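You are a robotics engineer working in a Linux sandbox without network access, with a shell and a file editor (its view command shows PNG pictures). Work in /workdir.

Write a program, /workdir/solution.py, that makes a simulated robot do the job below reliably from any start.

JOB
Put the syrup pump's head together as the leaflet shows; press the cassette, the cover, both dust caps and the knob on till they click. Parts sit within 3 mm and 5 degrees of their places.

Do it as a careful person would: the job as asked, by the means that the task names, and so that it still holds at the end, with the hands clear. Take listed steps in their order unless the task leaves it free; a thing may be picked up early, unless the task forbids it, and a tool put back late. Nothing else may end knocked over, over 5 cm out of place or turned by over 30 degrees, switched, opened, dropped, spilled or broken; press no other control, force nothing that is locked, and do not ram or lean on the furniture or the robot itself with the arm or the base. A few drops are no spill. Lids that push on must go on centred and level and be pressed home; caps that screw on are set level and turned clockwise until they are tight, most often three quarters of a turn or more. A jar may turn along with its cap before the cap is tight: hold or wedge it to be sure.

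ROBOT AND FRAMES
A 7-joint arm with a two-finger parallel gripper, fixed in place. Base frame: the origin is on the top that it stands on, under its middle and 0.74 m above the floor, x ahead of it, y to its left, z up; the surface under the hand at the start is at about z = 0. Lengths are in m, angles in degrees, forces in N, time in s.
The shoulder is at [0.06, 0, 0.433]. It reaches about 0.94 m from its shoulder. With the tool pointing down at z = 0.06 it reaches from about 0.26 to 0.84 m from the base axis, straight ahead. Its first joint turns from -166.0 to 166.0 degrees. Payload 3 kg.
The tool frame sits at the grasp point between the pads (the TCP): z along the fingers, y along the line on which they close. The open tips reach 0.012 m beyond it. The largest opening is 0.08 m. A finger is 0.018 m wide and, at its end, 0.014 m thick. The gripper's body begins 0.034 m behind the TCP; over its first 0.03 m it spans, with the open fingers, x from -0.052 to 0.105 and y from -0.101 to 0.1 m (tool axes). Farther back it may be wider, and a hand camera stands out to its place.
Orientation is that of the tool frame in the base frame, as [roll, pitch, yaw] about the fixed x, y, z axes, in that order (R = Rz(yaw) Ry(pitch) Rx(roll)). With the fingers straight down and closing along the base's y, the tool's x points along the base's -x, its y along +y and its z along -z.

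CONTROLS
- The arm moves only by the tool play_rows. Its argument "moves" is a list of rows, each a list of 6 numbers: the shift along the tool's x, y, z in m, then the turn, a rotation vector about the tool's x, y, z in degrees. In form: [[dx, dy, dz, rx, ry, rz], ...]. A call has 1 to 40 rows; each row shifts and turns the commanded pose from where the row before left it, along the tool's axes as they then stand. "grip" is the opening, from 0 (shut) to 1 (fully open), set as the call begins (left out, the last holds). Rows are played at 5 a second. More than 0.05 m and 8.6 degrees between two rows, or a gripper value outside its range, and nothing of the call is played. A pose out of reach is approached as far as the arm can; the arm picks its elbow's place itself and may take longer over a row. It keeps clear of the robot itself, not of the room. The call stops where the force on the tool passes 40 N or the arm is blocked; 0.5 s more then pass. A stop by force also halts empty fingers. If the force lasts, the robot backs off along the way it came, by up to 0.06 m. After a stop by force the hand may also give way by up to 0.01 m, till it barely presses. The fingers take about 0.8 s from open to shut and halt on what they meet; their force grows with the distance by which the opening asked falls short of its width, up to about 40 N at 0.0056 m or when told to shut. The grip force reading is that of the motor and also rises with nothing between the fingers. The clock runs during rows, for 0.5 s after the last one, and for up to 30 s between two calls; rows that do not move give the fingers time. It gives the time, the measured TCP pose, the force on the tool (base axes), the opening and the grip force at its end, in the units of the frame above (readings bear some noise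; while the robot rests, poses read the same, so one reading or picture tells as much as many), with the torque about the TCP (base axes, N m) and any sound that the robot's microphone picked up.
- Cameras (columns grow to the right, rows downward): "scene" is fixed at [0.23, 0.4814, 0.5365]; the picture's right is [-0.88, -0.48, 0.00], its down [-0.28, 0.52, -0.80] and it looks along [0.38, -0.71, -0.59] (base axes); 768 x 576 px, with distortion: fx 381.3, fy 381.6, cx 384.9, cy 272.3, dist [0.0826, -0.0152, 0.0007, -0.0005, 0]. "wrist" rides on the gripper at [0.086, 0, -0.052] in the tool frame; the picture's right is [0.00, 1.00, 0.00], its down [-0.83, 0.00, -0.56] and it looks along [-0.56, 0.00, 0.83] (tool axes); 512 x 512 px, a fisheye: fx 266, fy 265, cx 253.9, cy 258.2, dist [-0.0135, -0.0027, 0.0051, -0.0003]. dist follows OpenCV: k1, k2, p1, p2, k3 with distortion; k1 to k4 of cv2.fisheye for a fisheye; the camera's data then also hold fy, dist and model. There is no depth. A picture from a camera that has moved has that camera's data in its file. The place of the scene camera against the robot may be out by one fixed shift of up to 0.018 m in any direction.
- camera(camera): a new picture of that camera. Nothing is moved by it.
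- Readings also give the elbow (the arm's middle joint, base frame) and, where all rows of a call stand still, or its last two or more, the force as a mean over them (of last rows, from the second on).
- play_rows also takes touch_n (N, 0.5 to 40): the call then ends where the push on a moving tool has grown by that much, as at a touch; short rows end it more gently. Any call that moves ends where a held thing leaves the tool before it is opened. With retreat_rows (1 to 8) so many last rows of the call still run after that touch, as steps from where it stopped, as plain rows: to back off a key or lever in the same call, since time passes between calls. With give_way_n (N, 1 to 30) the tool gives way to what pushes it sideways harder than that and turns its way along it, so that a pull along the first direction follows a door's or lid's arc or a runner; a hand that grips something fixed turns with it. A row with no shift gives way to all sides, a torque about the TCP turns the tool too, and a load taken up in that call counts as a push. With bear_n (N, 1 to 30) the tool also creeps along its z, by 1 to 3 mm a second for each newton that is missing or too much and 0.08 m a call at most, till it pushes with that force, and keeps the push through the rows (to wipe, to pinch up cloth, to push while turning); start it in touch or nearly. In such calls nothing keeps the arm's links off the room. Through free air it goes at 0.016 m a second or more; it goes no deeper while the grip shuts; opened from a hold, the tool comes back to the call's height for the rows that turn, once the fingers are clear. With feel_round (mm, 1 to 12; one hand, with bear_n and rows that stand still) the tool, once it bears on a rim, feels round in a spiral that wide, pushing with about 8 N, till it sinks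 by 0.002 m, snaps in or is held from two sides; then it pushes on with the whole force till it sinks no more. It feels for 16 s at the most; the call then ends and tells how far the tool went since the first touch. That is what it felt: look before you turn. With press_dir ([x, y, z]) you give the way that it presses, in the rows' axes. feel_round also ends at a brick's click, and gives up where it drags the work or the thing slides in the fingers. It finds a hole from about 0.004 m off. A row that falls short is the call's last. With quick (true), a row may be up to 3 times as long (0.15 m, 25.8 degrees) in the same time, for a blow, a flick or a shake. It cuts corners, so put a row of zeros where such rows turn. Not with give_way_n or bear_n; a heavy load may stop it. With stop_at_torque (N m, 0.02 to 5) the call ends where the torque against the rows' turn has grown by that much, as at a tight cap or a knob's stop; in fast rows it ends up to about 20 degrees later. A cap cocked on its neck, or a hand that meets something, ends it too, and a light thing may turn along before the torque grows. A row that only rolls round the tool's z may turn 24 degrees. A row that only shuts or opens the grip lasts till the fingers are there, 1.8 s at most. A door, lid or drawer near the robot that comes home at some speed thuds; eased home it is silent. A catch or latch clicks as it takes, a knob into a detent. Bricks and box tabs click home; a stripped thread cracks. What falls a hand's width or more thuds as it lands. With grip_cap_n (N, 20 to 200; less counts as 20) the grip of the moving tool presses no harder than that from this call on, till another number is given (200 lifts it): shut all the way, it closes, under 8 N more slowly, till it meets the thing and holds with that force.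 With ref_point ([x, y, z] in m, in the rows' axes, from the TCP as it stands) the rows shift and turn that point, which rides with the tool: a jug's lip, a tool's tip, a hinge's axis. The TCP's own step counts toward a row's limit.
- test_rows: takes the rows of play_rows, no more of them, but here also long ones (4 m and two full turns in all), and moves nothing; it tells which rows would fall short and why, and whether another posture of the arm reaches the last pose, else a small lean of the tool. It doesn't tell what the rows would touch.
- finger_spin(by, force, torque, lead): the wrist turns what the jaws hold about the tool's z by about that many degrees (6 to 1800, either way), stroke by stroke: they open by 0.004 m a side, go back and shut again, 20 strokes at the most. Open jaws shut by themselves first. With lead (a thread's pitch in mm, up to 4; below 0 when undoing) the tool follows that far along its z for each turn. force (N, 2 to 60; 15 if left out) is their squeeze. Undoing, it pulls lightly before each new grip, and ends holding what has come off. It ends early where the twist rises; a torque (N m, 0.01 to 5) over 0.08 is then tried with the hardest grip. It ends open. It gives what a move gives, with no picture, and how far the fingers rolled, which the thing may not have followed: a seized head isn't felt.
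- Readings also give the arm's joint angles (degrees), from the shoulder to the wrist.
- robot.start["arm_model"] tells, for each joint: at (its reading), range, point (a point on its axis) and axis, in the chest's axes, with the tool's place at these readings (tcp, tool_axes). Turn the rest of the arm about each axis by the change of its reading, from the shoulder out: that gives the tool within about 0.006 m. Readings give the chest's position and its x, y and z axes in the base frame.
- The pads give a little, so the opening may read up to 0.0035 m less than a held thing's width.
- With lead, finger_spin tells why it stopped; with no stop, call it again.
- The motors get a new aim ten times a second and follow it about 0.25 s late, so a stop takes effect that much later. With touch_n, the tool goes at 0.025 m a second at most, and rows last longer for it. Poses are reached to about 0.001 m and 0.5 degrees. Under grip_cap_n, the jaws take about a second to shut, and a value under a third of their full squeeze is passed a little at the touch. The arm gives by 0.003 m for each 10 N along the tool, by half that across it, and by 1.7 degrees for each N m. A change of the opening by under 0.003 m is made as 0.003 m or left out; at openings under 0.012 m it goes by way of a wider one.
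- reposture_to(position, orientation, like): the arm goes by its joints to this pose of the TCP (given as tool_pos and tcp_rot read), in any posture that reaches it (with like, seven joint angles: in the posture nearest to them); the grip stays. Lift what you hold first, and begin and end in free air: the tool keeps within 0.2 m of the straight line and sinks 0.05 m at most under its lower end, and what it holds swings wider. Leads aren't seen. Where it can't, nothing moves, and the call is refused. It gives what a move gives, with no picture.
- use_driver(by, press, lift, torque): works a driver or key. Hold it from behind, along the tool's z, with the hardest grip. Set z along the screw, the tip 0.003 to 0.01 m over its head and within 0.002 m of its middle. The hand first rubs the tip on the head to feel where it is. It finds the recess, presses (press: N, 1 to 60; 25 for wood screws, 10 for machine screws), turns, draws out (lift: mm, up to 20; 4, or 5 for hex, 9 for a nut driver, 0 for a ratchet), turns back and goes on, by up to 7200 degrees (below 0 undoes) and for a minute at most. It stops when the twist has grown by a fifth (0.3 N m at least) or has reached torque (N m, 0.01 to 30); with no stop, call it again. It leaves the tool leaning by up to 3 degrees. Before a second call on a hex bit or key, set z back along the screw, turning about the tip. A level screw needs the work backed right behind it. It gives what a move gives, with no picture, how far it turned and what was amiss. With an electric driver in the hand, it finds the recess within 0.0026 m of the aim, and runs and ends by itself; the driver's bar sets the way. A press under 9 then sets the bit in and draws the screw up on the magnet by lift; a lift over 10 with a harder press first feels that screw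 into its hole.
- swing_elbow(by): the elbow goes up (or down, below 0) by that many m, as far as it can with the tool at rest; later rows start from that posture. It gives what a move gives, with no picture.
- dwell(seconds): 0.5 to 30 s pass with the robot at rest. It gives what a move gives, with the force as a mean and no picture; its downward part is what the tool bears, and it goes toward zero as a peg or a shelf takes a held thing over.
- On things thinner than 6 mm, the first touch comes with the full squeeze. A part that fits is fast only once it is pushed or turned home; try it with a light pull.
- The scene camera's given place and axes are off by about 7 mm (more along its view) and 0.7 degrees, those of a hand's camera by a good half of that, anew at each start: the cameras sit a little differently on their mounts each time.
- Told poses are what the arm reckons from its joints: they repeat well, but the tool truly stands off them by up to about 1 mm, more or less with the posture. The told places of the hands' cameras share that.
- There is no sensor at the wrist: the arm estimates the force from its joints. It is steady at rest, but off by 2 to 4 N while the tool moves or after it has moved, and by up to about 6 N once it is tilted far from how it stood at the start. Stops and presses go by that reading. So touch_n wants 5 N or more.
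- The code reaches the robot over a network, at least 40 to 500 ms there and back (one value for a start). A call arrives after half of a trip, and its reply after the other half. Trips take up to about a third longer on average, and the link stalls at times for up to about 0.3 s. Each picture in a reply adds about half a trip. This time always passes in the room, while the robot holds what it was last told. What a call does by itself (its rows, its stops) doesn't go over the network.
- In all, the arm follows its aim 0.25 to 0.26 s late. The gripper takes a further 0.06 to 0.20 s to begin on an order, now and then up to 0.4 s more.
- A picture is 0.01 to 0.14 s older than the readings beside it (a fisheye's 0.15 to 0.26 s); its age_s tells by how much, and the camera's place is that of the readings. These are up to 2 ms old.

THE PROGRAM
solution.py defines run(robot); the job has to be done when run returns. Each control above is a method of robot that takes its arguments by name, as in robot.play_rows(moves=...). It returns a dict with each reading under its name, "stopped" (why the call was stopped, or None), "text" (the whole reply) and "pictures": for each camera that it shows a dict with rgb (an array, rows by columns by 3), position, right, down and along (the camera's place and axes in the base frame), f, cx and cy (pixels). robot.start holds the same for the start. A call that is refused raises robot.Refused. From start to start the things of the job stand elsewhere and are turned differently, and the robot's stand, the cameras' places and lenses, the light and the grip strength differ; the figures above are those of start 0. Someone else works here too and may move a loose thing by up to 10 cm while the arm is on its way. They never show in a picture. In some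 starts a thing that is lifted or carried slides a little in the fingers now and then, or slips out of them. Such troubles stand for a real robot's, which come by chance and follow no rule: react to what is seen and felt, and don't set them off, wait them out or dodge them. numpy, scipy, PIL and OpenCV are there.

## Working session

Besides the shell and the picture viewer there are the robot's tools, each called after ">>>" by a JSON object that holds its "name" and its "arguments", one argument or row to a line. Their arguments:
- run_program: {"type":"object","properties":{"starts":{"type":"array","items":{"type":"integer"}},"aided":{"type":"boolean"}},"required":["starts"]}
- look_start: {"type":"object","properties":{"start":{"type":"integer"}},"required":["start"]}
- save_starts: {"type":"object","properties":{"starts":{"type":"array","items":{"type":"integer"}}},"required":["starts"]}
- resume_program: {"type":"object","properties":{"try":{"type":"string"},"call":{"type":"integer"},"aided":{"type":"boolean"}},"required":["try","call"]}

Start 0 reads:
clock: 0.0
tool_pos: [0.2915, -0.2897, 0.2991]
tcp_rot: [180.0, 0.0, -180.0]
force: [0.0, 0.0, 0.0]
ft_torque: [0.0, 0.0, 0.0]
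opening: 0.08
gripper_force: 0.1
joint angles: [-51.4, -17.8, 0.0, 160.0, 0.0, 37.7, -51.4]
elbow: [0.049, 0.0141, 0.759]
chest position: [-0.0002, -0.0001, 0.4329]
chest axes: [[1.0, 0.0004, 0.0], [-0.0004, 1.0, 0.0], [0.0, 0.0, 1.0]]
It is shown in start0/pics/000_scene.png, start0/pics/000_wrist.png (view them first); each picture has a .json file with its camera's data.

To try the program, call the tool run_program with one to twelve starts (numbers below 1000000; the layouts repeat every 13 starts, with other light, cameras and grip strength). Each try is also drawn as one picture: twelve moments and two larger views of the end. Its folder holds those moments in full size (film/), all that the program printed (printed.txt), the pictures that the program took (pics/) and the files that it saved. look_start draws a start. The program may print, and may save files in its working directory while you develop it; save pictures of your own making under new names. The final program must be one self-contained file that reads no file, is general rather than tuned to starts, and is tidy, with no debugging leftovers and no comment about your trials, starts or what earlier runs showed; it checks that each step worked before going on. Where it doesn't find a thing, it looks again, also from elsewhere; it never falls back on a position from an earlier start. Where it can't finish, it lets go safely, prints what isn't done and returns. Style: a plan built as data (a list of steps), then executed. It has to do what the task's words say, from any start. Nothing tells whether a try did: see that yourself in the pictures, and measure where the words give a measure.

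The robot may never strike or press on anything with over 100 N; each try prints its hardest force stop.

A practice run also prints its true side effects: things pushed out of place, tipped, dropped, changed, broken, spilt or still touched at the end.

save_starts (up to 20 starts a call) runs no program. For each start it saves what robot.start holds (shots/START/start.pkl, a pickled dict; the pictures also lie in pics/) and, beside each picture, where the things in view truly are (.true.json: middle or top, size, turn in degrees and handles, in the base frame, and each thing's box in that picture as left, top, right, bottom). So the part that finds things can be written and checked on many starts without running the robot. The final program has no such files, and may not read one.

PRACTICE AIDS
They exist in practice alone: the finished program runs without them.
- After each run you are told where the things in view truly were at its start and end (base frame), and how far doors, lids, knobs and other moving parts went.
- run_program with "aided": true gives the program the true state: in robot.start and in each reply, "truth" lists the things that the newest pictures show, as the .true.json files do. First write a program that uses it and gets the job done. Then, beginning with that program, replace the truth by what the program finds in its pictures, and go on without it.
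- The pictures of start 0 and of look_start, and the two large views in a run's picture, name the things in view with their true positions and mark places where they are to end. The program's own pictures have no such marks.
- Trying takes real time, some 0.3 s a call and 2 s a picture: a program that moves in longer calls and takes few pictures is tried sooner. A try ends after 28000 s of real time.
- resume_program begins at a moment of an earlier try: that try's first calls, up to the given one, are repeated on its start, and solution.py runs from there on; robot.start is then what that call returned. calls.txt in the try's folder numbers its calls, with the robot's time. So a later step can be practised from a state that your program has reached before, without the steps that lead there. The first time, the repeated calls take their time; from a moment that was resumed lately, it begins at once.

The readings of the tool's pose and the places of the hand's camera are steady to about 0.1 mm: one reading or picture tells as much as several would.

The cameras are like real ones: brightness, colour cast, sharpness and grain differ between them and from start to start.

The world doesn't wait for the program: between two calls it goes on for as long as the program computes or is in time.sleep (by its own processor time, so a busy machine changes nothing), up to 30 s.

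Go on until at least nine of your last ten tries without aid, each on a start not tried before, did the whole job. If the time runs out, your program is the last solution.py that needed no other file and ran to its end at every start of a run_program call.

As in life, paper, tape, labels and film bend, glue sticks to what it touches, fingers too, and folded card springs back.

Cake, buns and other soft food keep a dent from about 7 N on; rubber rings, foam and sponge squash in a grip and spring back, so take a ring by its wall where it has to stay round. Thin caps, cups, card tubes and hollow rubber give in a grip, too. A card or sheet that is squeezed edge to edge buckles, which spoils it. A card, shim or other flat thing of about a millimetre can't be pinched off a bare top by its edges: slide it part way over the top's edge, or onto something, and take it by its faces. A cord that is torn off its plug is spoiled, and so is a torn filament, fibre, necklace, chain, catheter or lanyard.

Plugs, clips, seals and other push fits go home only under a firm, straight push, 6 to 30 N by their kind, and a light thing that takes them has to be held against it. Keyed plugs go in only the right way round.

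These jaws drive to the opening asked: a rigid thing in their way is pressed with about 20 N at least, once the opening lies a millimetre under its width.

```bash
cd /workdir; ls -laR . | head -50; cat start0/pics/*.json; nproc; free -g; python3 -c "import cv2, scipy, numpy; print(cv2.__version__, scipy.__version__, numpy.__version__)"; pip list 2>/dev/null
```

```text
.:
total 16
drwxr-xr-x  4 agent agent 4096 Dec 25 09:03 .
drwxr-xr-x 22 root  root  4096 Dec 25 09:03 ..
drwxr-xr-x  2 agent agent 4096 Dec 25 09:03 pics
drwxr-xr-x  3 agent agent 4096 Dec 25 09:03 start0

./pics:
total 8
drwxr-xr-x 2 agent agent 4096 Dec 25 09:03 .
drwxr-xr-x 4 agent agent 4096 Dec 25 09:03 ..

./start0:
total 12
drwxr-xr-x 3 agent agent 4096 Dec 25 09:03 .
drwxr-xr-x 4 agent agent 4096 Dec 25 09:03 ..
drwxr-xr-x 2 agent agent 4096 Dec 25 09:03 pics

./start0/pics:
total 1092
drwxr-xr-x 2 agent agent   4096 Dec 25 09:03 .
drwxr-xr-x 3 agent agent   4096 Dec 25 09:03 ..
-rw-r--r-- 1 agent agent    276 Jan  1  1970 000_scene.json
-rw-r--r-- 1 agent agent 705831 Jan  1  1970 000_scene.png
-rw-r--r-- 1 agent agent    273 Jan  1  1970 000_wrist.json
-rw-r--r-- 1 agent agent 392478 Jan  1  1970 000_wrist.png
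{"position": [0.23, 0.4814, 0.5365], "right": [-0.8797, -0.4755, 0.0], "down": [-0.2824, 0.5224, -0.8046], "along": [0.3826, -0.7078, -0.5939], "f": 381.3, "cx": 384.9, "cy": 272.3, "fy": 381.6, "dist": [0.0826, -0.0152, 0.0007, -0.0005, 0], "model": "radial", "age_s": 0.087}{"position": [0.2045, -0.289, 0.3504], "right": [-0.0004, 1.0, 0.0009], "down": [0.8263, -0.0002, 0.5632], "along": [0.5632, 0.0009, -0.8263], "f": 266.0, "cx": 253.9, "cy": 258.2, "fy": 265.0, "dist": [-0.0135, -0.0027, 0.0051, -0.0003], "model": "fisheye", "age_s": 0.22}2
               total        used        free      shared  buff/cache   available
Mem:               3           0           3           0           0           3
Swap:              0           0           0
4.12.0 1.16.1 2.3.5
```

View /workdir/start0/pics/000_scene.png

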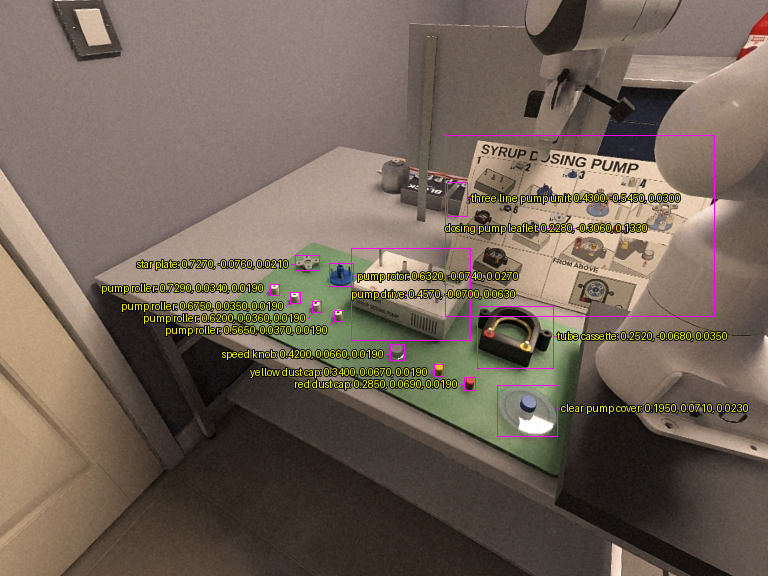

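View /workdir/start0/pics/000_wrist.png

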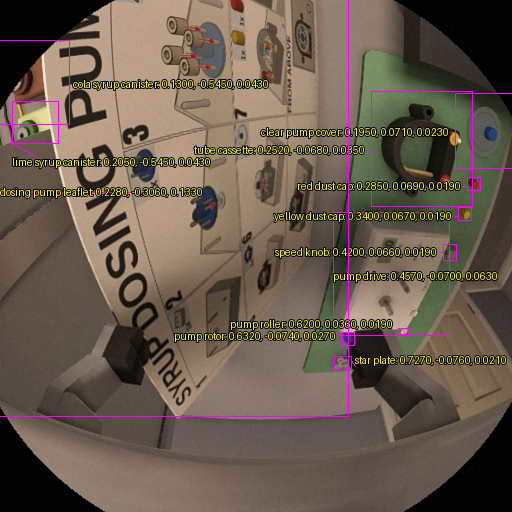

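>>> {"name": "save_starts", "arguments": {
  "starts": [0,1,2,3,4,5,6,7,8,9,10,11,12]
}}

```text
shots/0: start.pkl, pics/000_scene.true.json, pics/000_wrist.true.json
shots/1: start.pkl, pics/000_scene.true.json, pics/000_wrist.true.json
shots/2: start.pkl, pics/000_scene.true.json, pics/000_wrist.true.json
shots/3: start.pkl, pics/000_scene.true.json, pics/000_wrist.true.json
shots/4: start.pkl, pics/000_scene.true.json, pics/000_wrist.true.json
shots/5: start.pkl, pics/000_scene.true.json, pics/000_wrist.true.json
shots/6: start.pkl, pics/000_scene.true.json, pics/000_wrist.true.json
shots/7: start.pkl, pics/000_scene.true.json, pics/000_wrist.true.json
shots/8: start.pkl, pics/000_scene.true.json, pics/000_wrist.true.json
shots/9: start.pkl, pics/000_scene.true.json, pics/000_wrist.true.json
shots/10: start.pkl, pics/000_scene.true.json, pics/000_wrist.true.json
shots/11: start.pkl, pics/000_scene.true.json, pics/000_wrist.true.json
shots/12: start.pkl, pics/000_scene.true.json, pics/000_wrist.true.json
```

>>> {"name": "look_start", "arguments": {
  "start": 1
}}

```text
clock: 0.0
tool_pos: [0.4708, 0.0548, 0.2848]
tcp_rot: [-180.0, -0.1, -179.9]
force: [0.0, 0.0, 0.0]
ft_torque: [0.0, 0.0, 0.0]
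opening: 0.08
gripper_force: 0.0
joint angles: [6.0, -8.1, 1.7, 152.8, 0.4, 35.4, 7.2]
elbow: [0.096, 0.006, 0.758]
chest position: [0.0, -0.0001, 0.433]
chest axes: [[1.0, 0.0004, 0.0], [-0.0004, 1.0, 0.0], [0.0, 0.0, 1.0]]
pictures: runs/002_start1/pics/000_scene.png, runs/002_start1/pics/000_wrist.png
```

```bash
cd /workdir; cat shots/0/pics/000_scene.true.json; echo; python3 -c "
import pickle
d=pickle.load(open('shots/0/start.pkl','rb'))
for k,v in d.items():
    if k!='pictures': print(k,':',v)
for k,v in d['pictures'].items():
    print(k,{a:(b if a!='rgb' else b.shape) for a,b in v.items()})
"; ls -R shots/0 runs
```

```text
{"time_s": 0.0, "things": [{"name": "pump drive", "centre": [0.457, -0.07, 0.063], "size": [0.2, 0.14, 0.106], "yaw": 179.0, "tilt": 0, "foot_top_z": [0.01, 0.116], "box": [351, 248, 470, 340]}, {"name": "pump rotor", "centre": [0.632, -0.074, 0.027], "size": [0.056, 0.056, 0.034], "yaw": 179.0, "tilt": 0, "foot_top_z": [0.01, 0.044], "box": [329, 263, 353, 286]}, {"name": "pump roller", "centre": [0.729, 0.034, 0.019], "size": [0.016, 0.015, 0.018], "yaw": 89.0, "tilt": 0, "foot_top_z": [0.01, 0.028], "box": [270, 284, 279, 295]}, {"name": "pump roller", "centre": [0.675, 0.035, 0.019], "size": [0.016, 0.015, 0.018], "yaw": 89.0, "tilt": 0, "foot_top_z": [0.01, 0.028], "box": [290, 292, 300, 303]}, {"name": "pump roller", "centre": [0.62, 0.036, 0.019], "size": [0.016, 0.015, 0.018], "yaw": 89.0, "tilt": 0, "foot_top_z": [0.01, 0.028], "box": [312, 301, 321, 312]}, {"name": "pump roller", "centre": [0.565, 0.037, 0.019], "size": [0.016, 0.015, 0.018], "yaw": 89.0, "tilt": 0, "foot_top_z": [0.01, 0.028], "box": [334, 310, 343, 321]}, {"name": "star plate", "centre": [0.727, -0.076, 0.021], "size": [0.043, 0.041, 0.004], "yaw": 179.0, "tilt":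 0, "foot_top_z": [0.019, 0.023], "box": [295, 255, 319, 270]}, {"name": "tube cassette", "centre": [0.252, -0.068, 0.035], "size": [0.128, 0.104, 0.05], "yaw": 179.0, "tilt": 0, "foot_top_z": [0.01, 0.06], "box": [477, 306, 553, 368]}, {"name": "clear pump cover", "centre": [0.195, 0.071, 0.023], "size": [0.084, 0.084, 0.026], "yaw": 89.0, "tilt": 0, "foot_top_z": [0.01, 0.036], "box": [497, 385, 557, 436]}, {"name": "red dust cap", "centre": [0.285, 0.069, 0.019], "size": [0.014, 0.014, 0.017], "yaw": 89.0, "tilt": 0, "foot_top_z": [0.01, 0.027], "box": [464, 377, 475, 390]}, {"name": "yellow dust cap", "centre": [0.34, 0.067, 0.019], "size": [0.014, 0.014, 0.017], "yaw": 89.0, "tilt": 0, "foot_top_z": [0.01, 0.027], "box": [434, 364, 443, 376]}, {"name": "speed knob", "centre": [0.42, 0.066, 0.019], "size": [0.024, 0.023, 0.018], "yaw": 89.0, "tilt": 0, "foot_top_z": [0.01, 0.028], "box": [390, 344, 404, 360]}, {"name": "dosing pump leaflet", "centre": [0.228, -0.306, 0.133], "size": [0.42, 0.193, 0.265], "yaw": -178.0, "tilt": 0, "foot_top_z": [0.0, 0.265], "box": [445, 135, 714, 316]}, {"name": "lime syrup canister", "centre": [0.205, -0.545, 0.043], "size": [0.058, 0.13, 0.086], "yaw": 0.0, "tilt": 0, "foot_top_z": [0.0, 0.086]}, {"name": "three line pump unit", "centre": [0.43, -0.545, 0.03], "size": [0.21, 0.13, 0.059], "yaw": 0.0, "tilt": 0, "foot_top_z": [0.0, 0.059], "box": [447, 182, 467, 216]}, {"name": "cola syrup canister", "centre": [0.13, -0.545, 0.043], "size": [0.058, 0.13, 0.086], "yaw": 0.0, "tilt": 0, "foot_top_z": [0.0, 0.086]}]}
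stopped : None
text : clock: 0.0
tool_pos: [0.2915, -0.2897, 0.2991]
tcp_rot: [180.0, 0.0, -180.0]
force: [0.0, 0.0, 0.0]
ft_torque: [0.0, 0.0, 0.0]
opening: 0.08
gripper_force: 0.1
joint angles: [-51.4, -17.8, 0.0, 160.0, 0.0, 37.7, -51.4]
elbow: [0.049, 0.0141, 0.759]
chest position: [-0.0002, -0.0001, 0.4329]
chest axes: [[1.0, 0.0004, 0.0], [-0.0004, 1.0, 0.0], [0.0, 0.0, 1.0]]
clock : 0.0
tool_pos : [0.2915, -0.2897, 0.2991]
tcp_rot : [180.0, 0.0, -180.0]
force : [0.0, 0.0, 0.0]
ft_torque : [0.0, 0.0, 0.0]
opening : 0.08
gripper_force : 0.1
joint angles : [-51.4, -17.8, 0.0, 160.0, 0.0, 37.7, -51.4]
elbow : [0.049, 0.0141, 0.759]
chest position : [-0.0002, -0.0001, 0.4329]
chest axes : [[1.0, 0.0004, 0.0], [-0.0004, 1.0, 0.0], [0.0, 0.0, 1.0]]
arm_model : {'at': [-51.36, -17.78, -0.02, 160.01, -0.02, 37.73, -51.36], 'range': [[-164.0, 164.0], [-99.0, 99.0], [-164.0, 164.0], [6.0, 174.0], [-164.0, 164.0], [-33.0, 179.0], [-209.0, 119.0]], 'point': [[0.06, 0.0, 0.0], [0.06, 0.0, 0.0], [-0.0003, 0.0754, 0.3009], [0.0488, 0.014, 0.3261], [0.2363, -0.2207, 0.0731], [0.2363, -0.2207, 0.0731], [0.2913, -0.2895, -0.0338]], 'axis': [[0.0, 0.0, 1.0], [0.781, 0.6245, 0.0], [-0.1907, 0.2385, 0.9522], [0.7812, 0.6243, 0.0001], [0.3824, -0.4785, -0.7905], [0.781, 0.6245, -0.0002], [0.0004, -0.0007, -1.0]], 'slides': [False, False, False, False, False, False, False], 'tcp': [0.2914, -0.2896, -0.1338], 'tool_axes': [[-1.0, -0.0002, -0.0004], [-0.0002, 1.0, -0.0007], [0.0004, -0.0007, -1.0]]}
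scene {'position': array([0.23  , 0.4814, 0.5365]), 'right': array([-0.8797, -0.4755,  0.    ]), 'down': array([-0.2824,  0.5224, -0.8046]), 'along': array([ 0.3826, -0.7078, -0.5939]), 'f': 381.3, 'cx': 384.9, 'cy': 272.3, 'fy': 381.6, 'dist': array([ 0.0826, -0.0152,  0.0007, -0.0005,  0.    ]), 'model': 'radial', 'age_s': 0.087, 'rgb': (576, 768, 3)}
wrist {'position': array([ 0.2045, -0.289 ,  0.3504]), 'right': array([-4.e-04,  1.e+00,  9.e-04]), 'down': array([ 8.263e-01, -2.000e-04,  5.632e-01]), 'along': array([ 0.5632,  0.0009, -0.8263]), 'f': 266.0, 'cx': 253.9, 'cy': 258.2, 'fy': 265.0, 'dist': array([-0.0135, -0.0027,  0.0051, -0.0003]), 'model': 'fisheye', 'age_s': 0.22, 'rgb': (512, 512, 3)}
runs:
002_start1

runs/002_start1:
pics

runs/002_start1/pics:
000_scene.json
000_scene.png
000_wrist.json
000_wrist.png

shots/0:
pics
start.pkl

shots/0/pics:
000_scene.json
000_scene.png
000_scene.true.json
000_wrist.json
000_wrist.png
000_wrist.true.json
```

View /workdir/runs/002_start1/pics/000_scene.png

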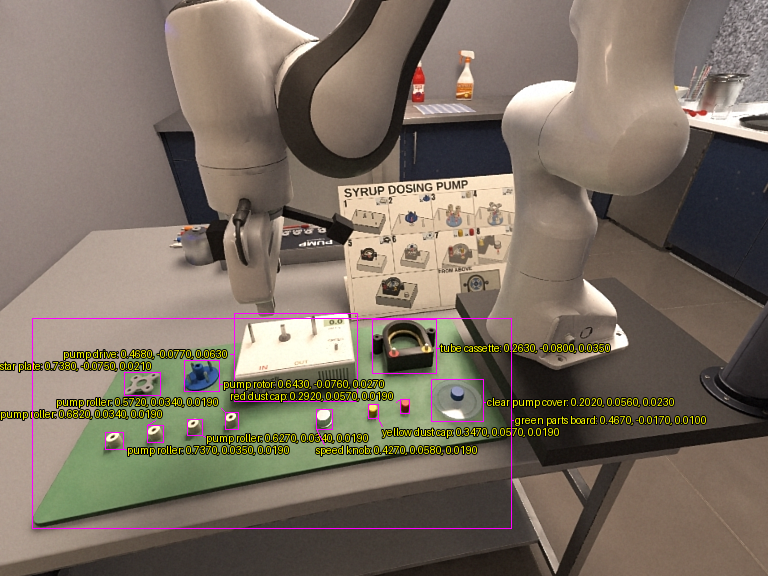

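View /workdir/runs/002_start1/pics/000_wrist.png

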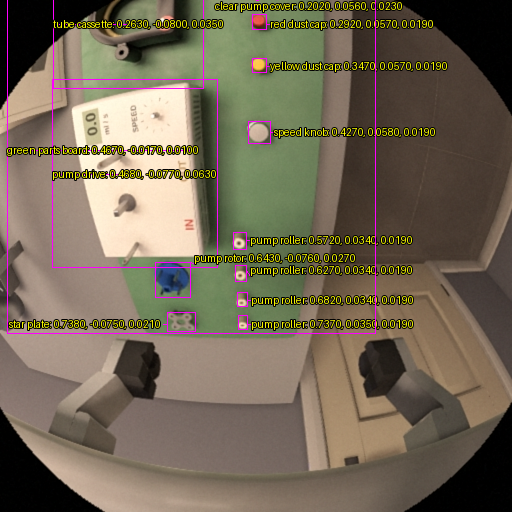

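```bash
cd /workdir; cat > tab.py <<'E'
import json,pickle,sys
for s in range(13):
    d=pickle.load(open(f'shots/{s}/start.pkl','rb'))
    print('--',s,d['tool_pos'],d['tcp_rot'],d['pictures']['scene']['position'], d['joint angles'])
    seen={}
    for c in ('scene','wrist'):
        t=json.load(open(f'shots/{s}/pics/000_{c}.true.json'))
        for x in t['things']:
            seen[(x['name'],tuple(x['centre']))]=x
    for k,x in sorted(seen.items()):
        print('   ',x['name'],x['centre'],x['size'],x['yaw'],x['tilt'],{a:b for a,b in x.items() if a not in('name','centre','size','yaw','tilt','box','foot_top_z')})
E
python3 tab.py
python3 -c "
import pickle,numpy as np,cv2
ims=[pickle.load(open(f'shots/{s}/start.pkl','rb'))['pictures']['scene']['rgb'] for s in range(1,13)]
m=np.vstack([np.hstack(ims[i*3:i*3+3]) for i in range(2)])
cv2.imwrite('m1.png',m[...,::-1])
m=np.vstack([np.hstack(ims[i*3:i*3+3]) for i in range(2,4)])
cv2.imwrite('m2.png',m[...,::-1])
"
```

```text
-- 0 [0.2915, -0.2897, 0.2991] [180.0, 0.0, -180.0] [0.23   0.4814 0.5365] [-51.4, -17.8, 0.0, 160.0, 0.0, 37.7, -51.4]
    clear pump cover [0.195, 0.071, 0.023] [0.084, 0.084, 0.026] 89.0 0 {}
    cola syrup canister [0.13, -0.545, 0.043] [0.058, 0.13, 0.086] 0.0 0 {}
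    dosing pump leaflet [0.228, -0.306, 0.133] [0.42, 0.193, 0.265] -178.0 0 {}
    lime syrup canister [0.205, -0.545, 0.043] [0.058, 0.13, 0.086] 0.0 0 {}
    pump drive [0.457, -0.07, 0.063] [0.2, 0.14, 0.106] 179.0 0 {}
    pump roller [0.565, 0.037, 0.019] [0.016, 0.015, 0.018] 89.0 0 {}
    pump roller [0.62, 0.036, 0.019] [0.016, 0.015, 0.018] 89.0 0 {}
    pump roller [0.675, 0.035, 0.019] [0.016, 0.015, 0.018] 89.0 0 {}
    pump roller [0.729, 0.034, 0.019] [0.016, 0.015, 0.018] 89.0 0 {}
    pump rotor [0.632, -0.074, 0.027] [0.056, 0.056, 0.034] 179.0 0 {}
    red dust cap [0.285, 0.069, 0.019] [0.014, 0.014, 0.017] 89.0 0 {}
    speed knob [0.42, 0.066, 0.019] [0.024, 0.023, 0.018] 89.0 0 {}
    star plate [0.727, -0.076, 0.021] [0.043, 0.041, 0.004] 179.0 0 {}
    three line pump unit [0.43, -0.545, 0.03] [0.21, 0.13, 0.059] 0.0 0 {}
    tube cassette [0.252, -0.068, 0.035] [0.128, 0.104, 0.05] 179.0 0 {}
    yellow dust cap [0.34, 0.067, 0.019] [0.014, 0.014, 0.017] 89.0 0 {}
-- 1 [0.4708, 0.0548, 0.2848] [-180.0, -0.1, -179.9] [0.3965 0.4782 0.5381] [6.0, -8.1, 1.7, 152.8, 0.4, 35.4, 7.2]
    clear pump cover [0.202, 0.056, 0.023] [0.084, 0.084, 0.026] 90.0 0 {}
    green parts board [0.467, -0.017, 0.01] [0.66, 0.3, 0.019] -180.0 0 {}
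    pump drive [0.468, -0.077, 0.063] [0.2, 0.14, 0.106] -180.0 0 {}
    pump roller [0.572, 0.034, 0.019] [0.016, 0.015, 0.018] 90.0 0 {}
    pump roller [0.627, 0.034, 0.019] [0.016, 0.015, 0.018] 90.0 0 {}
    pump roller [0.682, 0.034, 0.019] [0.016, 0.015, 0.018] 90.0 0 {}
    pump roller [0.737, 0.035, 0.019] [0.016, 0.015, 0.018] 90.0 0 {}
    pump rotor [0.643, -0.076, 0.027] [0.056, 0.056, 0.034] -180.0 0 {}
    red dust cap [0.292, 0.057, 0.019] [0.014, 0.014, 0.017] 90.0 0 {}
    speed knob [0.427, 0.058, 0.019] [0.024, 0.023, 0.018] 90.0 0 {}
    star plate [0.738, -0.075, 0.021] [0.043, 0.041, 0.004] -180.0 0 {}
    tube cassette [0.263, -0.08, 0.035] [0.128, 0.104, 0.05] -180.0 0 {}
    yellow dust cap [0.347, 0.057, 0.019] [0.014, 0.014, 0.017] 90.0 0 {}
-- 2 [0.4706, 0.3041, 0.2945] [179.9, 0.0, -180.0] [0.0596 0.6303 0.5378] [35.4, 5.2, 1.1, 134.4, -0.1, 40.4, 36.5]
    clear pump cover [0.21, 0.016, 0.023] [0.084, 0.084, 0.026] 91.0 0 {}
    pump drive [0.477, -0.115, 0.063] [0.2, 0.14, 0.106] -179.0 0 {}
    pump roller [0.58, -0.004, 0.019] [0.016, 0.015, 0.018] 91.0 0 {}
    pump roller [0.635, -0.003, 0.019] [0.016, 0.015, 0.018] 91.0 0 {}
    pump roller [0.69, -0.002, 0.019] [0.016, 0.015, 0.018] 91.0 0 {}
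    pump roller [0.745, -0.001, 0.019] [0.016, 0.015, 0.018] 91.0 0 {}
    pump rotor [0.651, -0.113, 0.027] [0.056, 0.056, 0.034] -179.0 0 {}
    red dust cap [0.3, 0.018, 0.019] [0.014, 0.014, 0.017] 91.0 0 {}
    speed knob [0.435, 0.019, 0.019] [0.024, 0.023, 0.018] 91.0 0 {}
    star plate [0.746, -0.111, 0.021] [0.043, 0.041, 0.004] -179.0 0 {}
    tube cassette [0.272, -0.12, 0.035] [0.128, 0.104, 0.05] -179.0 0 {}
    yellow dust cap [0.355, 0.018, 0.019] [0.014, 0.014, 0.017] 91.0 0 {}
-- 3 [0.4647, 0.1402, 0.3346] [-180.0, 0.0, 179.9] [0.2219 0.6271 0.6995] [17.1, -12.3, 2.0, 148.1, 0.6, 44.2, 18.7]
    clear pump cover [0.197, 0.062, 0.023] [0.084, 0.084, 0.026] 90.0 0 {}
    green parts board [0.461, -0.015, 0.01] [0.66, 0.3, 0.019] 180.0 0 {}
    pump drive [0.461, -0.075, 0.063] [0.2, 0.14, 0.106] 180.0 0 {}
    pump roller [0.567, 0.035, 0.019] [0.016, 0.015, 0.018] 90.0 0 {}
    pump roller [0.622, 0.034, 0.019] [0.016, 0.015, 0.018] 90.0 0 {}
    pump roller [0.677, 0.034, 0.019] [0.016, 0.015, 0.018] 90.0 0 {}
    pump roller [0.732, 0.033, 0.019] [0.016, 0.015, 0.018] 90.0 0 {}
    pump rotor [0.636, -0.076, 0.027] [0.056, 0.056, 0.034] 180.0 0 {}
    red dust cap [0.287, 0.062, 0.019] [0.014, 0.014, 0.017] 90.0 0 {}
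    speed knob [0.422, 0.061, 0.019] [0.024, 0.023, 0.018] 90.0 0 {}
    star plate [0.731, -0.077, 0.021] [0.043, 0.041, 0.004] 180.0 0 {}
    tube cassette [0.256, -0.075, 0.035] [0.128, 0.104, 0.05] 180.0 0 {}
    yellow dust cap [0.342, 0.061, 0.019] [0.014, 0.014, 0.017] 90.0 0 {}
-- 4 [0.5148, 0.1975, 0.3056] [-180.0, 0.1, 180.0] [0.2229 0.4819 0.5334] [22.8, 1.7, 0.6, 137.0, 0.0, 41.3, 23.5]
    clear pump cover [0.191, 0.011, 0.023] [0.084, 0.084, 0.026] 92.0 0 {}
    green parts board [0.458, -0.056, 0.01] [0.66, 0.3, 0.019] -178.0 0 {}
    pump drive [0.46, -0.116, 0.063] [0.2, 0.14, 0.106] -178.0 0 {}
    pump roller [0.562, -0.003, 0.019] [0.016, 0.015, 0.018] 92.0 0 {}
    pump roller [0.617, -0.001, 0.019] [0.016, 0.015, 0.018] 92.0 0 {}
    pump roller [0.672, 0.0, 0.019] [0.016, 0.015, 0.018] 92.0 0 {}
    pump roller [0.726, 0.002, 0.019] [0.016, 0.015, 0.018] 92.0 0 {}
    pump rotor [0.635, -0.111, 0.027] [0.056, 0.056, 0.034] -178.0 0 {}
    red dust cap [0.281, 0.014, 0.019] [0.014, 0.014, 0.017] 92.0 0 {}
    speed knob [0.416, 0.018, 0.019] [0.024, 0.023, 0.018] 92.0 0 {}
    star plate [0.73, -0.108, 0.021] [0.043, 0.041, 0.004] -178.0 0 {}
    tube cassette [0.255, -0.124, 0.035] [0.128, 0.104, 0.05] -178.0 0 {}
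    yellow dust cap [0.336, 0.016, 0.019] [0.014, 0.014, 0.017] 92.0 0 {}
-- 5 [0.4802, -0.0682, 0.3529] [-180.0, 0.0, -180.0] [0.3917 0.6322 0.6948] [-2.2, -14.8, -7.1, 147.4, -2.5, 47.4, -7.4]
    clear pump cover [0.236, 0.027, 0.023] [0.084, 0.084, 0.026] 89.0 0 {}
    green parts board [0.5, -0.052, 0.01] [0.66, 0.3, 0.019] 179.0 0 {}
    pump drive [0.499, -0.112, 0.063] [0.2, 0.14, 0.106] 179.0 0 {}
    pump roller [0.606, -0.004, 0.019] [0.016, 0.015, 0.018] 89.0 0 {}
    pump roller [0.661, -0.005, 0.019] [0.016, 0.015, 0.018] 89.0 0 {}
    pump roller [0.716, -0.006, 0.019] [0.016, 0.015, 0.018] 89.0 0 {}
    pump roller [0.771, -0.007, 0.019] [0.016, 0.015, 0.018] 89.0 0 {}
    pump rotor [0.674, -0.115, 0.027] [0.056, 0.056, 0.034] 179.0 0 {}
    red dust cap [0.326, 0.026, 0.019] [0.014, 0.014, 0.017] 89.0 0 {}
    speed knob [0.461, 0.023, 0.019] [0.024, 0.023, 0.018] 89.0 0 {}
    star plate [0.769, -0.117, 0.021] [0.043, 0.041, 0.004] 179.0 0 {}
    tube cassette [0.294, -0.111, 0.035] [0.128, 0.104, 0.05] 179.0 0 {}
    yellow dust cap [0.381, 0.025, 0.019] [0.014, 0.014, 0.017] 89.0 0 {}
-- 6 [0.4699, -0.2054, 0.312] [180.0, 0.0, 180.0] [ 0.2304 -0.64    0.6902] [-25.7, -4.7, -0.9, 143.7, -0.1, 41.0, -26.6]
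    clear pump cover [0.209, -0.131, 0.023] [0.084, 0.084, 0.026] 45.0 0 {}
    green parts board [0.343, -0.371, 0.01] [0.66, 0.3, 0.019] 135.0 0 {}
    pump drive [0.301, -0.414, 0.063] [0.2, 0.14, 0.106] 135.0 0 {}
    pump roller [0.453, -0.41, 0.019] [0.016, 0.015, 0.018] 45.0 0 {}
    pump roller [0.491, -0.449, 0.019] [0.016, 0.015, 0.018] 45.0 0 {}
    pump roller [0.53, -0.488, 0.019] [0.016, 0.015, 0.018] 45.0 0 {}
    pump roller [0.569, -0.527, 0.019] [0.016, 0.015, 0.018] 45.0 0 {}
    pump rotor [0.424, -0.537, 0.027] [0.056, 0.056, 0.034] 135.0 0 {}
    red dust cap [0.272, -0.194, 0.019] [0.014, 0.014, 0.017] 45.0 0 {}
    speed knob [0.368, -0.29, 0.019] [0.024, 0.023, 0.018] 45.0 0 {}
    star plate [0.491, -0.605, 0.021] [0.043, 0.041, 0.004] 135.0 0 {}
    tube cassette [0.154, -0.27, 0.035] [0.128, 0.104, 0.05] 135.0 0 {}
    yellow dust cap [0.311, -0.233, 0.019] [0.014, 0.014, 0.017] 45.0 0 {}
-- 7 [0.4211, -0.2412, 0.3643] [-180.0, 0.0, -179.9] [0.2207 0.6294 0.6958] [9.8, -19.6, -43.2, 144.7, -17.2, 51.1, -20.7]
    clear pump cover [0.233, 0.026, 0.023] [0.084, 0.084, 0.026] 89.0 0 {}
    dosing pump leaflet [0.185, -0.353, 0.133] [0.42, 0.193, 0.265] 174.0 0 {}
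    green parts board [0.497, -0.053, 0.01] [0.66, 0.3, 0.019] 179.0 0 {}
    pump drive [0.497, -0.113, 0.063] [0.2, 0.14, 0.106] 179.0 0 {}
    pump roller [0.603, -0.004, 0.019] [0.016, 0.015, 0.018] 89.0 0 {}
    pump roller [0.658, -0.005, 0.019] [0.016, 0.015, 0.018] 89.0 0 {}
    pump roller [0.713, -0.005, 0.019] [0.016, 0.015, 0.018] 89.0 0 {}
    pump roller [0.768, -0.006, 0.019] [0.016, 0.015, 0.018] 89.0 0 {}
    pump rotor [0.672, -0.115, 0.027] [0.056, 0.056, 0.034] 179.0 0 {}
    red dust cap [0.323, 0.025, 0.019] [0.014, 0.014, 0.017] 89.0 0 {}
    speed knob [0.458, 0.023, 0.019] [0.024, 0.023, 0.018] 89.0 0 {}
    star plate [0.767, -0.116, 0.021] [0.043, 0.041, 0.004] 179.0 0 {}
    tube cassette [0.292, -0.112, 0.035] [0.128, 0.104, 0.05] 179.0 0 {}
    yellow dust cap [0.378, 0.024, 0.019] [0.014, 0.014, 0.017] 89.0 0 {}
-- 8 [0.3738, -0.3099, 0.3009] [179.9, 0.0, 180.0] [0.2251 0.628  0.6989] [-42.8, -6.1, -1.9, 147.3, -0.2, 38.8, -44.5]
    clear pump cover [0.207, 0.072, 0.023] [0.084, 0.084, 0.026] 89.0 0 {}
    dosing pump leaflet [0.135, -0.298, 0.133] [0.42, 0.193, 0.265] -175.0 0 {}
    lime syrup canister [0.205, -0.545, 0.043] [0.058, 0.13, 0.086] 0.0 0 {}
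    pump drive [0.469, -0.069, 0.063] [0.2, 0.14, 0.106] 179.0 0 {}
    pump roller [0.577, 0.039, 0.019] [0.016, 0.015, 0.018] 89.0 0 {}
    pump roller [0.632, 0.038, 0.019] [0.016, 0.015, 0.018] 89.0 0 {}
    pump roller [0.687, 0.037, 0.019] [0.016, 0.015, 0.018] 89.0 0 {}
    pump roller [0.742, 0.035, 0.019] [0.016, 0.015, 0.018] 89.0 0 {}
    pump rotor [0.644, -0.072, 0.027] [0.056, 0.056, 0.034] 179.0 0 {}
    red dust cap [0.297, 0.07, 0.019] [0.014, 0.014, 0.017] 89.0 0 {}
    speed knob [0.432, 0.067, 0.019] [0.024, 0.023, 0.018] 89.0 0 {}
    star plate [0.739, -0.075, 0.021] [0.043, 0.041, 0.004] 179.0 0 {}
    three line pump unit [0.43, -0.545, 0.03] [0.21, 0.13, 0.059] 0.0 0 {}
    tonic syrup canister [0.28, -0.545, 0.043] [0.058, 0.13, 0.086] 0.0 0 {}
    tube cassette [0.264, -0.066, 0.035] [0.128, 0.104, 0.05] 179.0 0 {}
    yellow dust cap [0.352, 0.069, 0.019] [0.014, 0.014, 0.017] 89.0 0 {}
-- 9 [0.4253, -0.1058, 0.2758] [-180.0, 0.0, 180.0] [ 0.0665 -0.4945  0.5325] [-15.8, -12.3, -0.4, 159.2, -0.2, 33.1, -16.0]
    clear pump cover [0.209, -0.131, 0.023] [0.084, 0.084, 0.026] 45.0 0 {}
    green parts board [0.343, -0.371, 0.01] [0.66, 0.3, 0.019] 135.0 0 {}
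    pump drive [0.3, -0.414, 0.063] [0.2, 0.14, 0.106] 135.0 0 {}
    pump roller [0.452, -0.41, 0.019] [0.016, 0.015, 0.018] 45.0 0 {}
    pump roller [0.491, -0.449, 0.019] [0.016, 0.015, 0.018] 45.0 0 {}
    pump roller [0.53, -0.488, 0.019] [0.016, 0.015, 0.018] 45.0 0 {}
    pump roller [0.569, -0.527, 0.019] [0.016, 0.015, 0.018] 45.0 0 {}
    pump rotor [0.424, -0.537, 0.027] [0.056, 0.056, 0.034] 135.0 0 {}
    red dust cap [0.272, -0.195, 0.019] [0.014, 0.014, 0.017] 45.0 0 {}
    speed knob [0.368, -0.29, 0.019] [0.024, 0.023, 0.018] 45.0 0 {}
    star plate [0.491, -0.605, 0.021] [0.043, 0.041, 0.004] 135.0 0 {}
    tube cassette [0.154, -0.27, 0.035] [0.128, 0.104, 0.05] 135.0 0 {}
    yellow dust cap [0.311, -0.233, 0.019] [0.014, 0.014, 0.017] 45.0 0 {}
-- 10 [0.3401, 0.2135, 0.3817] [-180.0, 0.0, -179.9] [0.226  0.4788 0.5379] [34.4, -31.8, 2.9, 157.3, 1.9, 54.5, 35.7]
    clear pump cover [0.195, 0.071, 0.023] [0.084, 0.084, 0.026] 89.0 0 {}
    pump drive [0.458, -0.068, 0.063] [0.2, 0.14, 0.106] 179.0 0 {}
    pump roller [0.564, 0.041, 0.019] [0.016, 0.015, 0.018] 89.0 0 {}
    pump roller [0.619, 0.04, 0.019] [0.016, 0.015, 0.018] 89.0 0 {}
    pump roller [0.674, 0.04, 0.019] [0.016, 0.015, 0.018] 89.0 0 {}
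    pump roller [0.729, 0.039, 0.019] [0.016, 0.015, 0.018] 89.0 0 {}
    pump rotor [0.633, -0.07, 0.027] [0.056, 0.056, 0.034] 179.0 0 {}
    red dust cap [0.285, 0.07, 0.019] [0.014, 0.014, 0.017] 89.0 0 {}
    speed knob [0.42, 0.068, 0.019] [0.024, 0.023, 0.018] 89.0 0 {}
    star plate [0.728, -0.071, 0.021] [0.043, 0.041, 0.004] 179.0 0 {}
    tube cassette [0.253, -0.067, 0.035] [0.128, 0.104, 0.05] 179.0 0 {}
    yellow dust cap [0.34, 0.069, 0.019] [0.014, 0.014, 0.017] 89.0 0 {}
-- 11 [0.3709, 0.2789, 0.2842] [180.0, 0.0, 180.0] [ 0.2205 -0.4778  0.6982] [40.3, -7.5, 1.6, 152.2, 0.4, 35.3, 41.6]
    clear pump cover [0.212, 0.053, 0.023] [0.084, 0.084, 0.026] 91.0 0 {}
    green parts board [0.479, -0.015, 0.01] [0.66, 0.3, 0.019] -179.0 0 {}
    pump drive [0.48, -0.075, 0.063] [0.2, 0.14, 0.106] -179.0 0 {}
    pump roller [0.583, 0.037, 0.019] [0.016, 0.015, 0.018] 91.0 0 {}
    pump roller [0.638, 0.039, 0.019] [0.016, 0.015, 0.018] 91.0 0 {}
    pump roller [0.693, 0.04, 0.019] [0.016, 0.015, 0.018] 91.0 0 {}
    pump roller [0.748, 0.041, 0.019] [0.016, 0.015, 0.018] 91.0 0 {}
    pump rotor [0.655, -0.071, 0.027] [0.056, 0.056, 0.034] -179.0 0 {}
    red dust cap [0.302, 0.055, 0.019] [0.014, 0.014, 0.017] 91.0 0 {}
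    speed knob [0.437, 0.059, 0.019] [0.024, 0.023, 0.018] 91.0 0 {}
    star plate [0.75, -0.069, 0.021] [0.043, 0.041, 0.004] -179.0 0 {}
    tube cassette [0.276, -0.082, 0.035] [0.128, 0.104, 0.05] -179.0 0 {}
    yellow dust cap [0.357, 0.057, 0.019] [0.014, 0.014, 0.017] 91.0 0 {}
-- 12 [0.5379, 0.0042, 0.3798] [-180.0, 0.0, -180.0] [0.2179 0.6284 0.5373] [0.2, -8.3, 0.3, 136.2, 0.0, 52.1, 0.4]
    clear pump cover [0.189, 0.013, 0.023] [0.084, 0.084, 0.026] 90.0 0 {}
    green parts board [0.453, -0.064, 0.01] [0.66, 0.3, 0.019] 180.0 0 {}
    pump drive [0.453, -0.124, 0.063] [0.2, 0.14, 0.106] 180.0 0 {}
    pump roller [0.559, -0.014, 0.019] [0.016, 0.015, 0.018] 90.0 0 {}
    pump roller [0.614, -0.015, 0.019] [0.016, 0.015, 0.018] 90.0 0 {}
    pump roller [0.669, -0.015, 0.019] [0.016, 0.015, 0.018] 90.0 0 {}
    pump roller [0.724, -0.015, 0.019] [0.016, 0.015, 0.018] 90.0 0 {}
    pump rotor [0.628, -0.125, 0.027] [0.056, 0.056, 0.034] 180.0 0 {}
    red dust cap [0.279, 0.012, 0.019] [0.014, 0.014, 0.017] 90.0 0 {}
    speed knob [0.414, 0.011, 0.019] [0.024, 0.023, 0.018] 90.0 0 {}
    star plate [0.723, -0.125, 0.021] [0.043, 0.041, 0.004] 180.0 0 {}
    tube cassette [0.248, -0.125, 0.035] [0.128, 0.104, 0.05] 180.0 0 {}
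    yellow dust cap [0.334, 0.012, 0.019] [0.014, 0.014, 0.017] 90.0 0 {}
```

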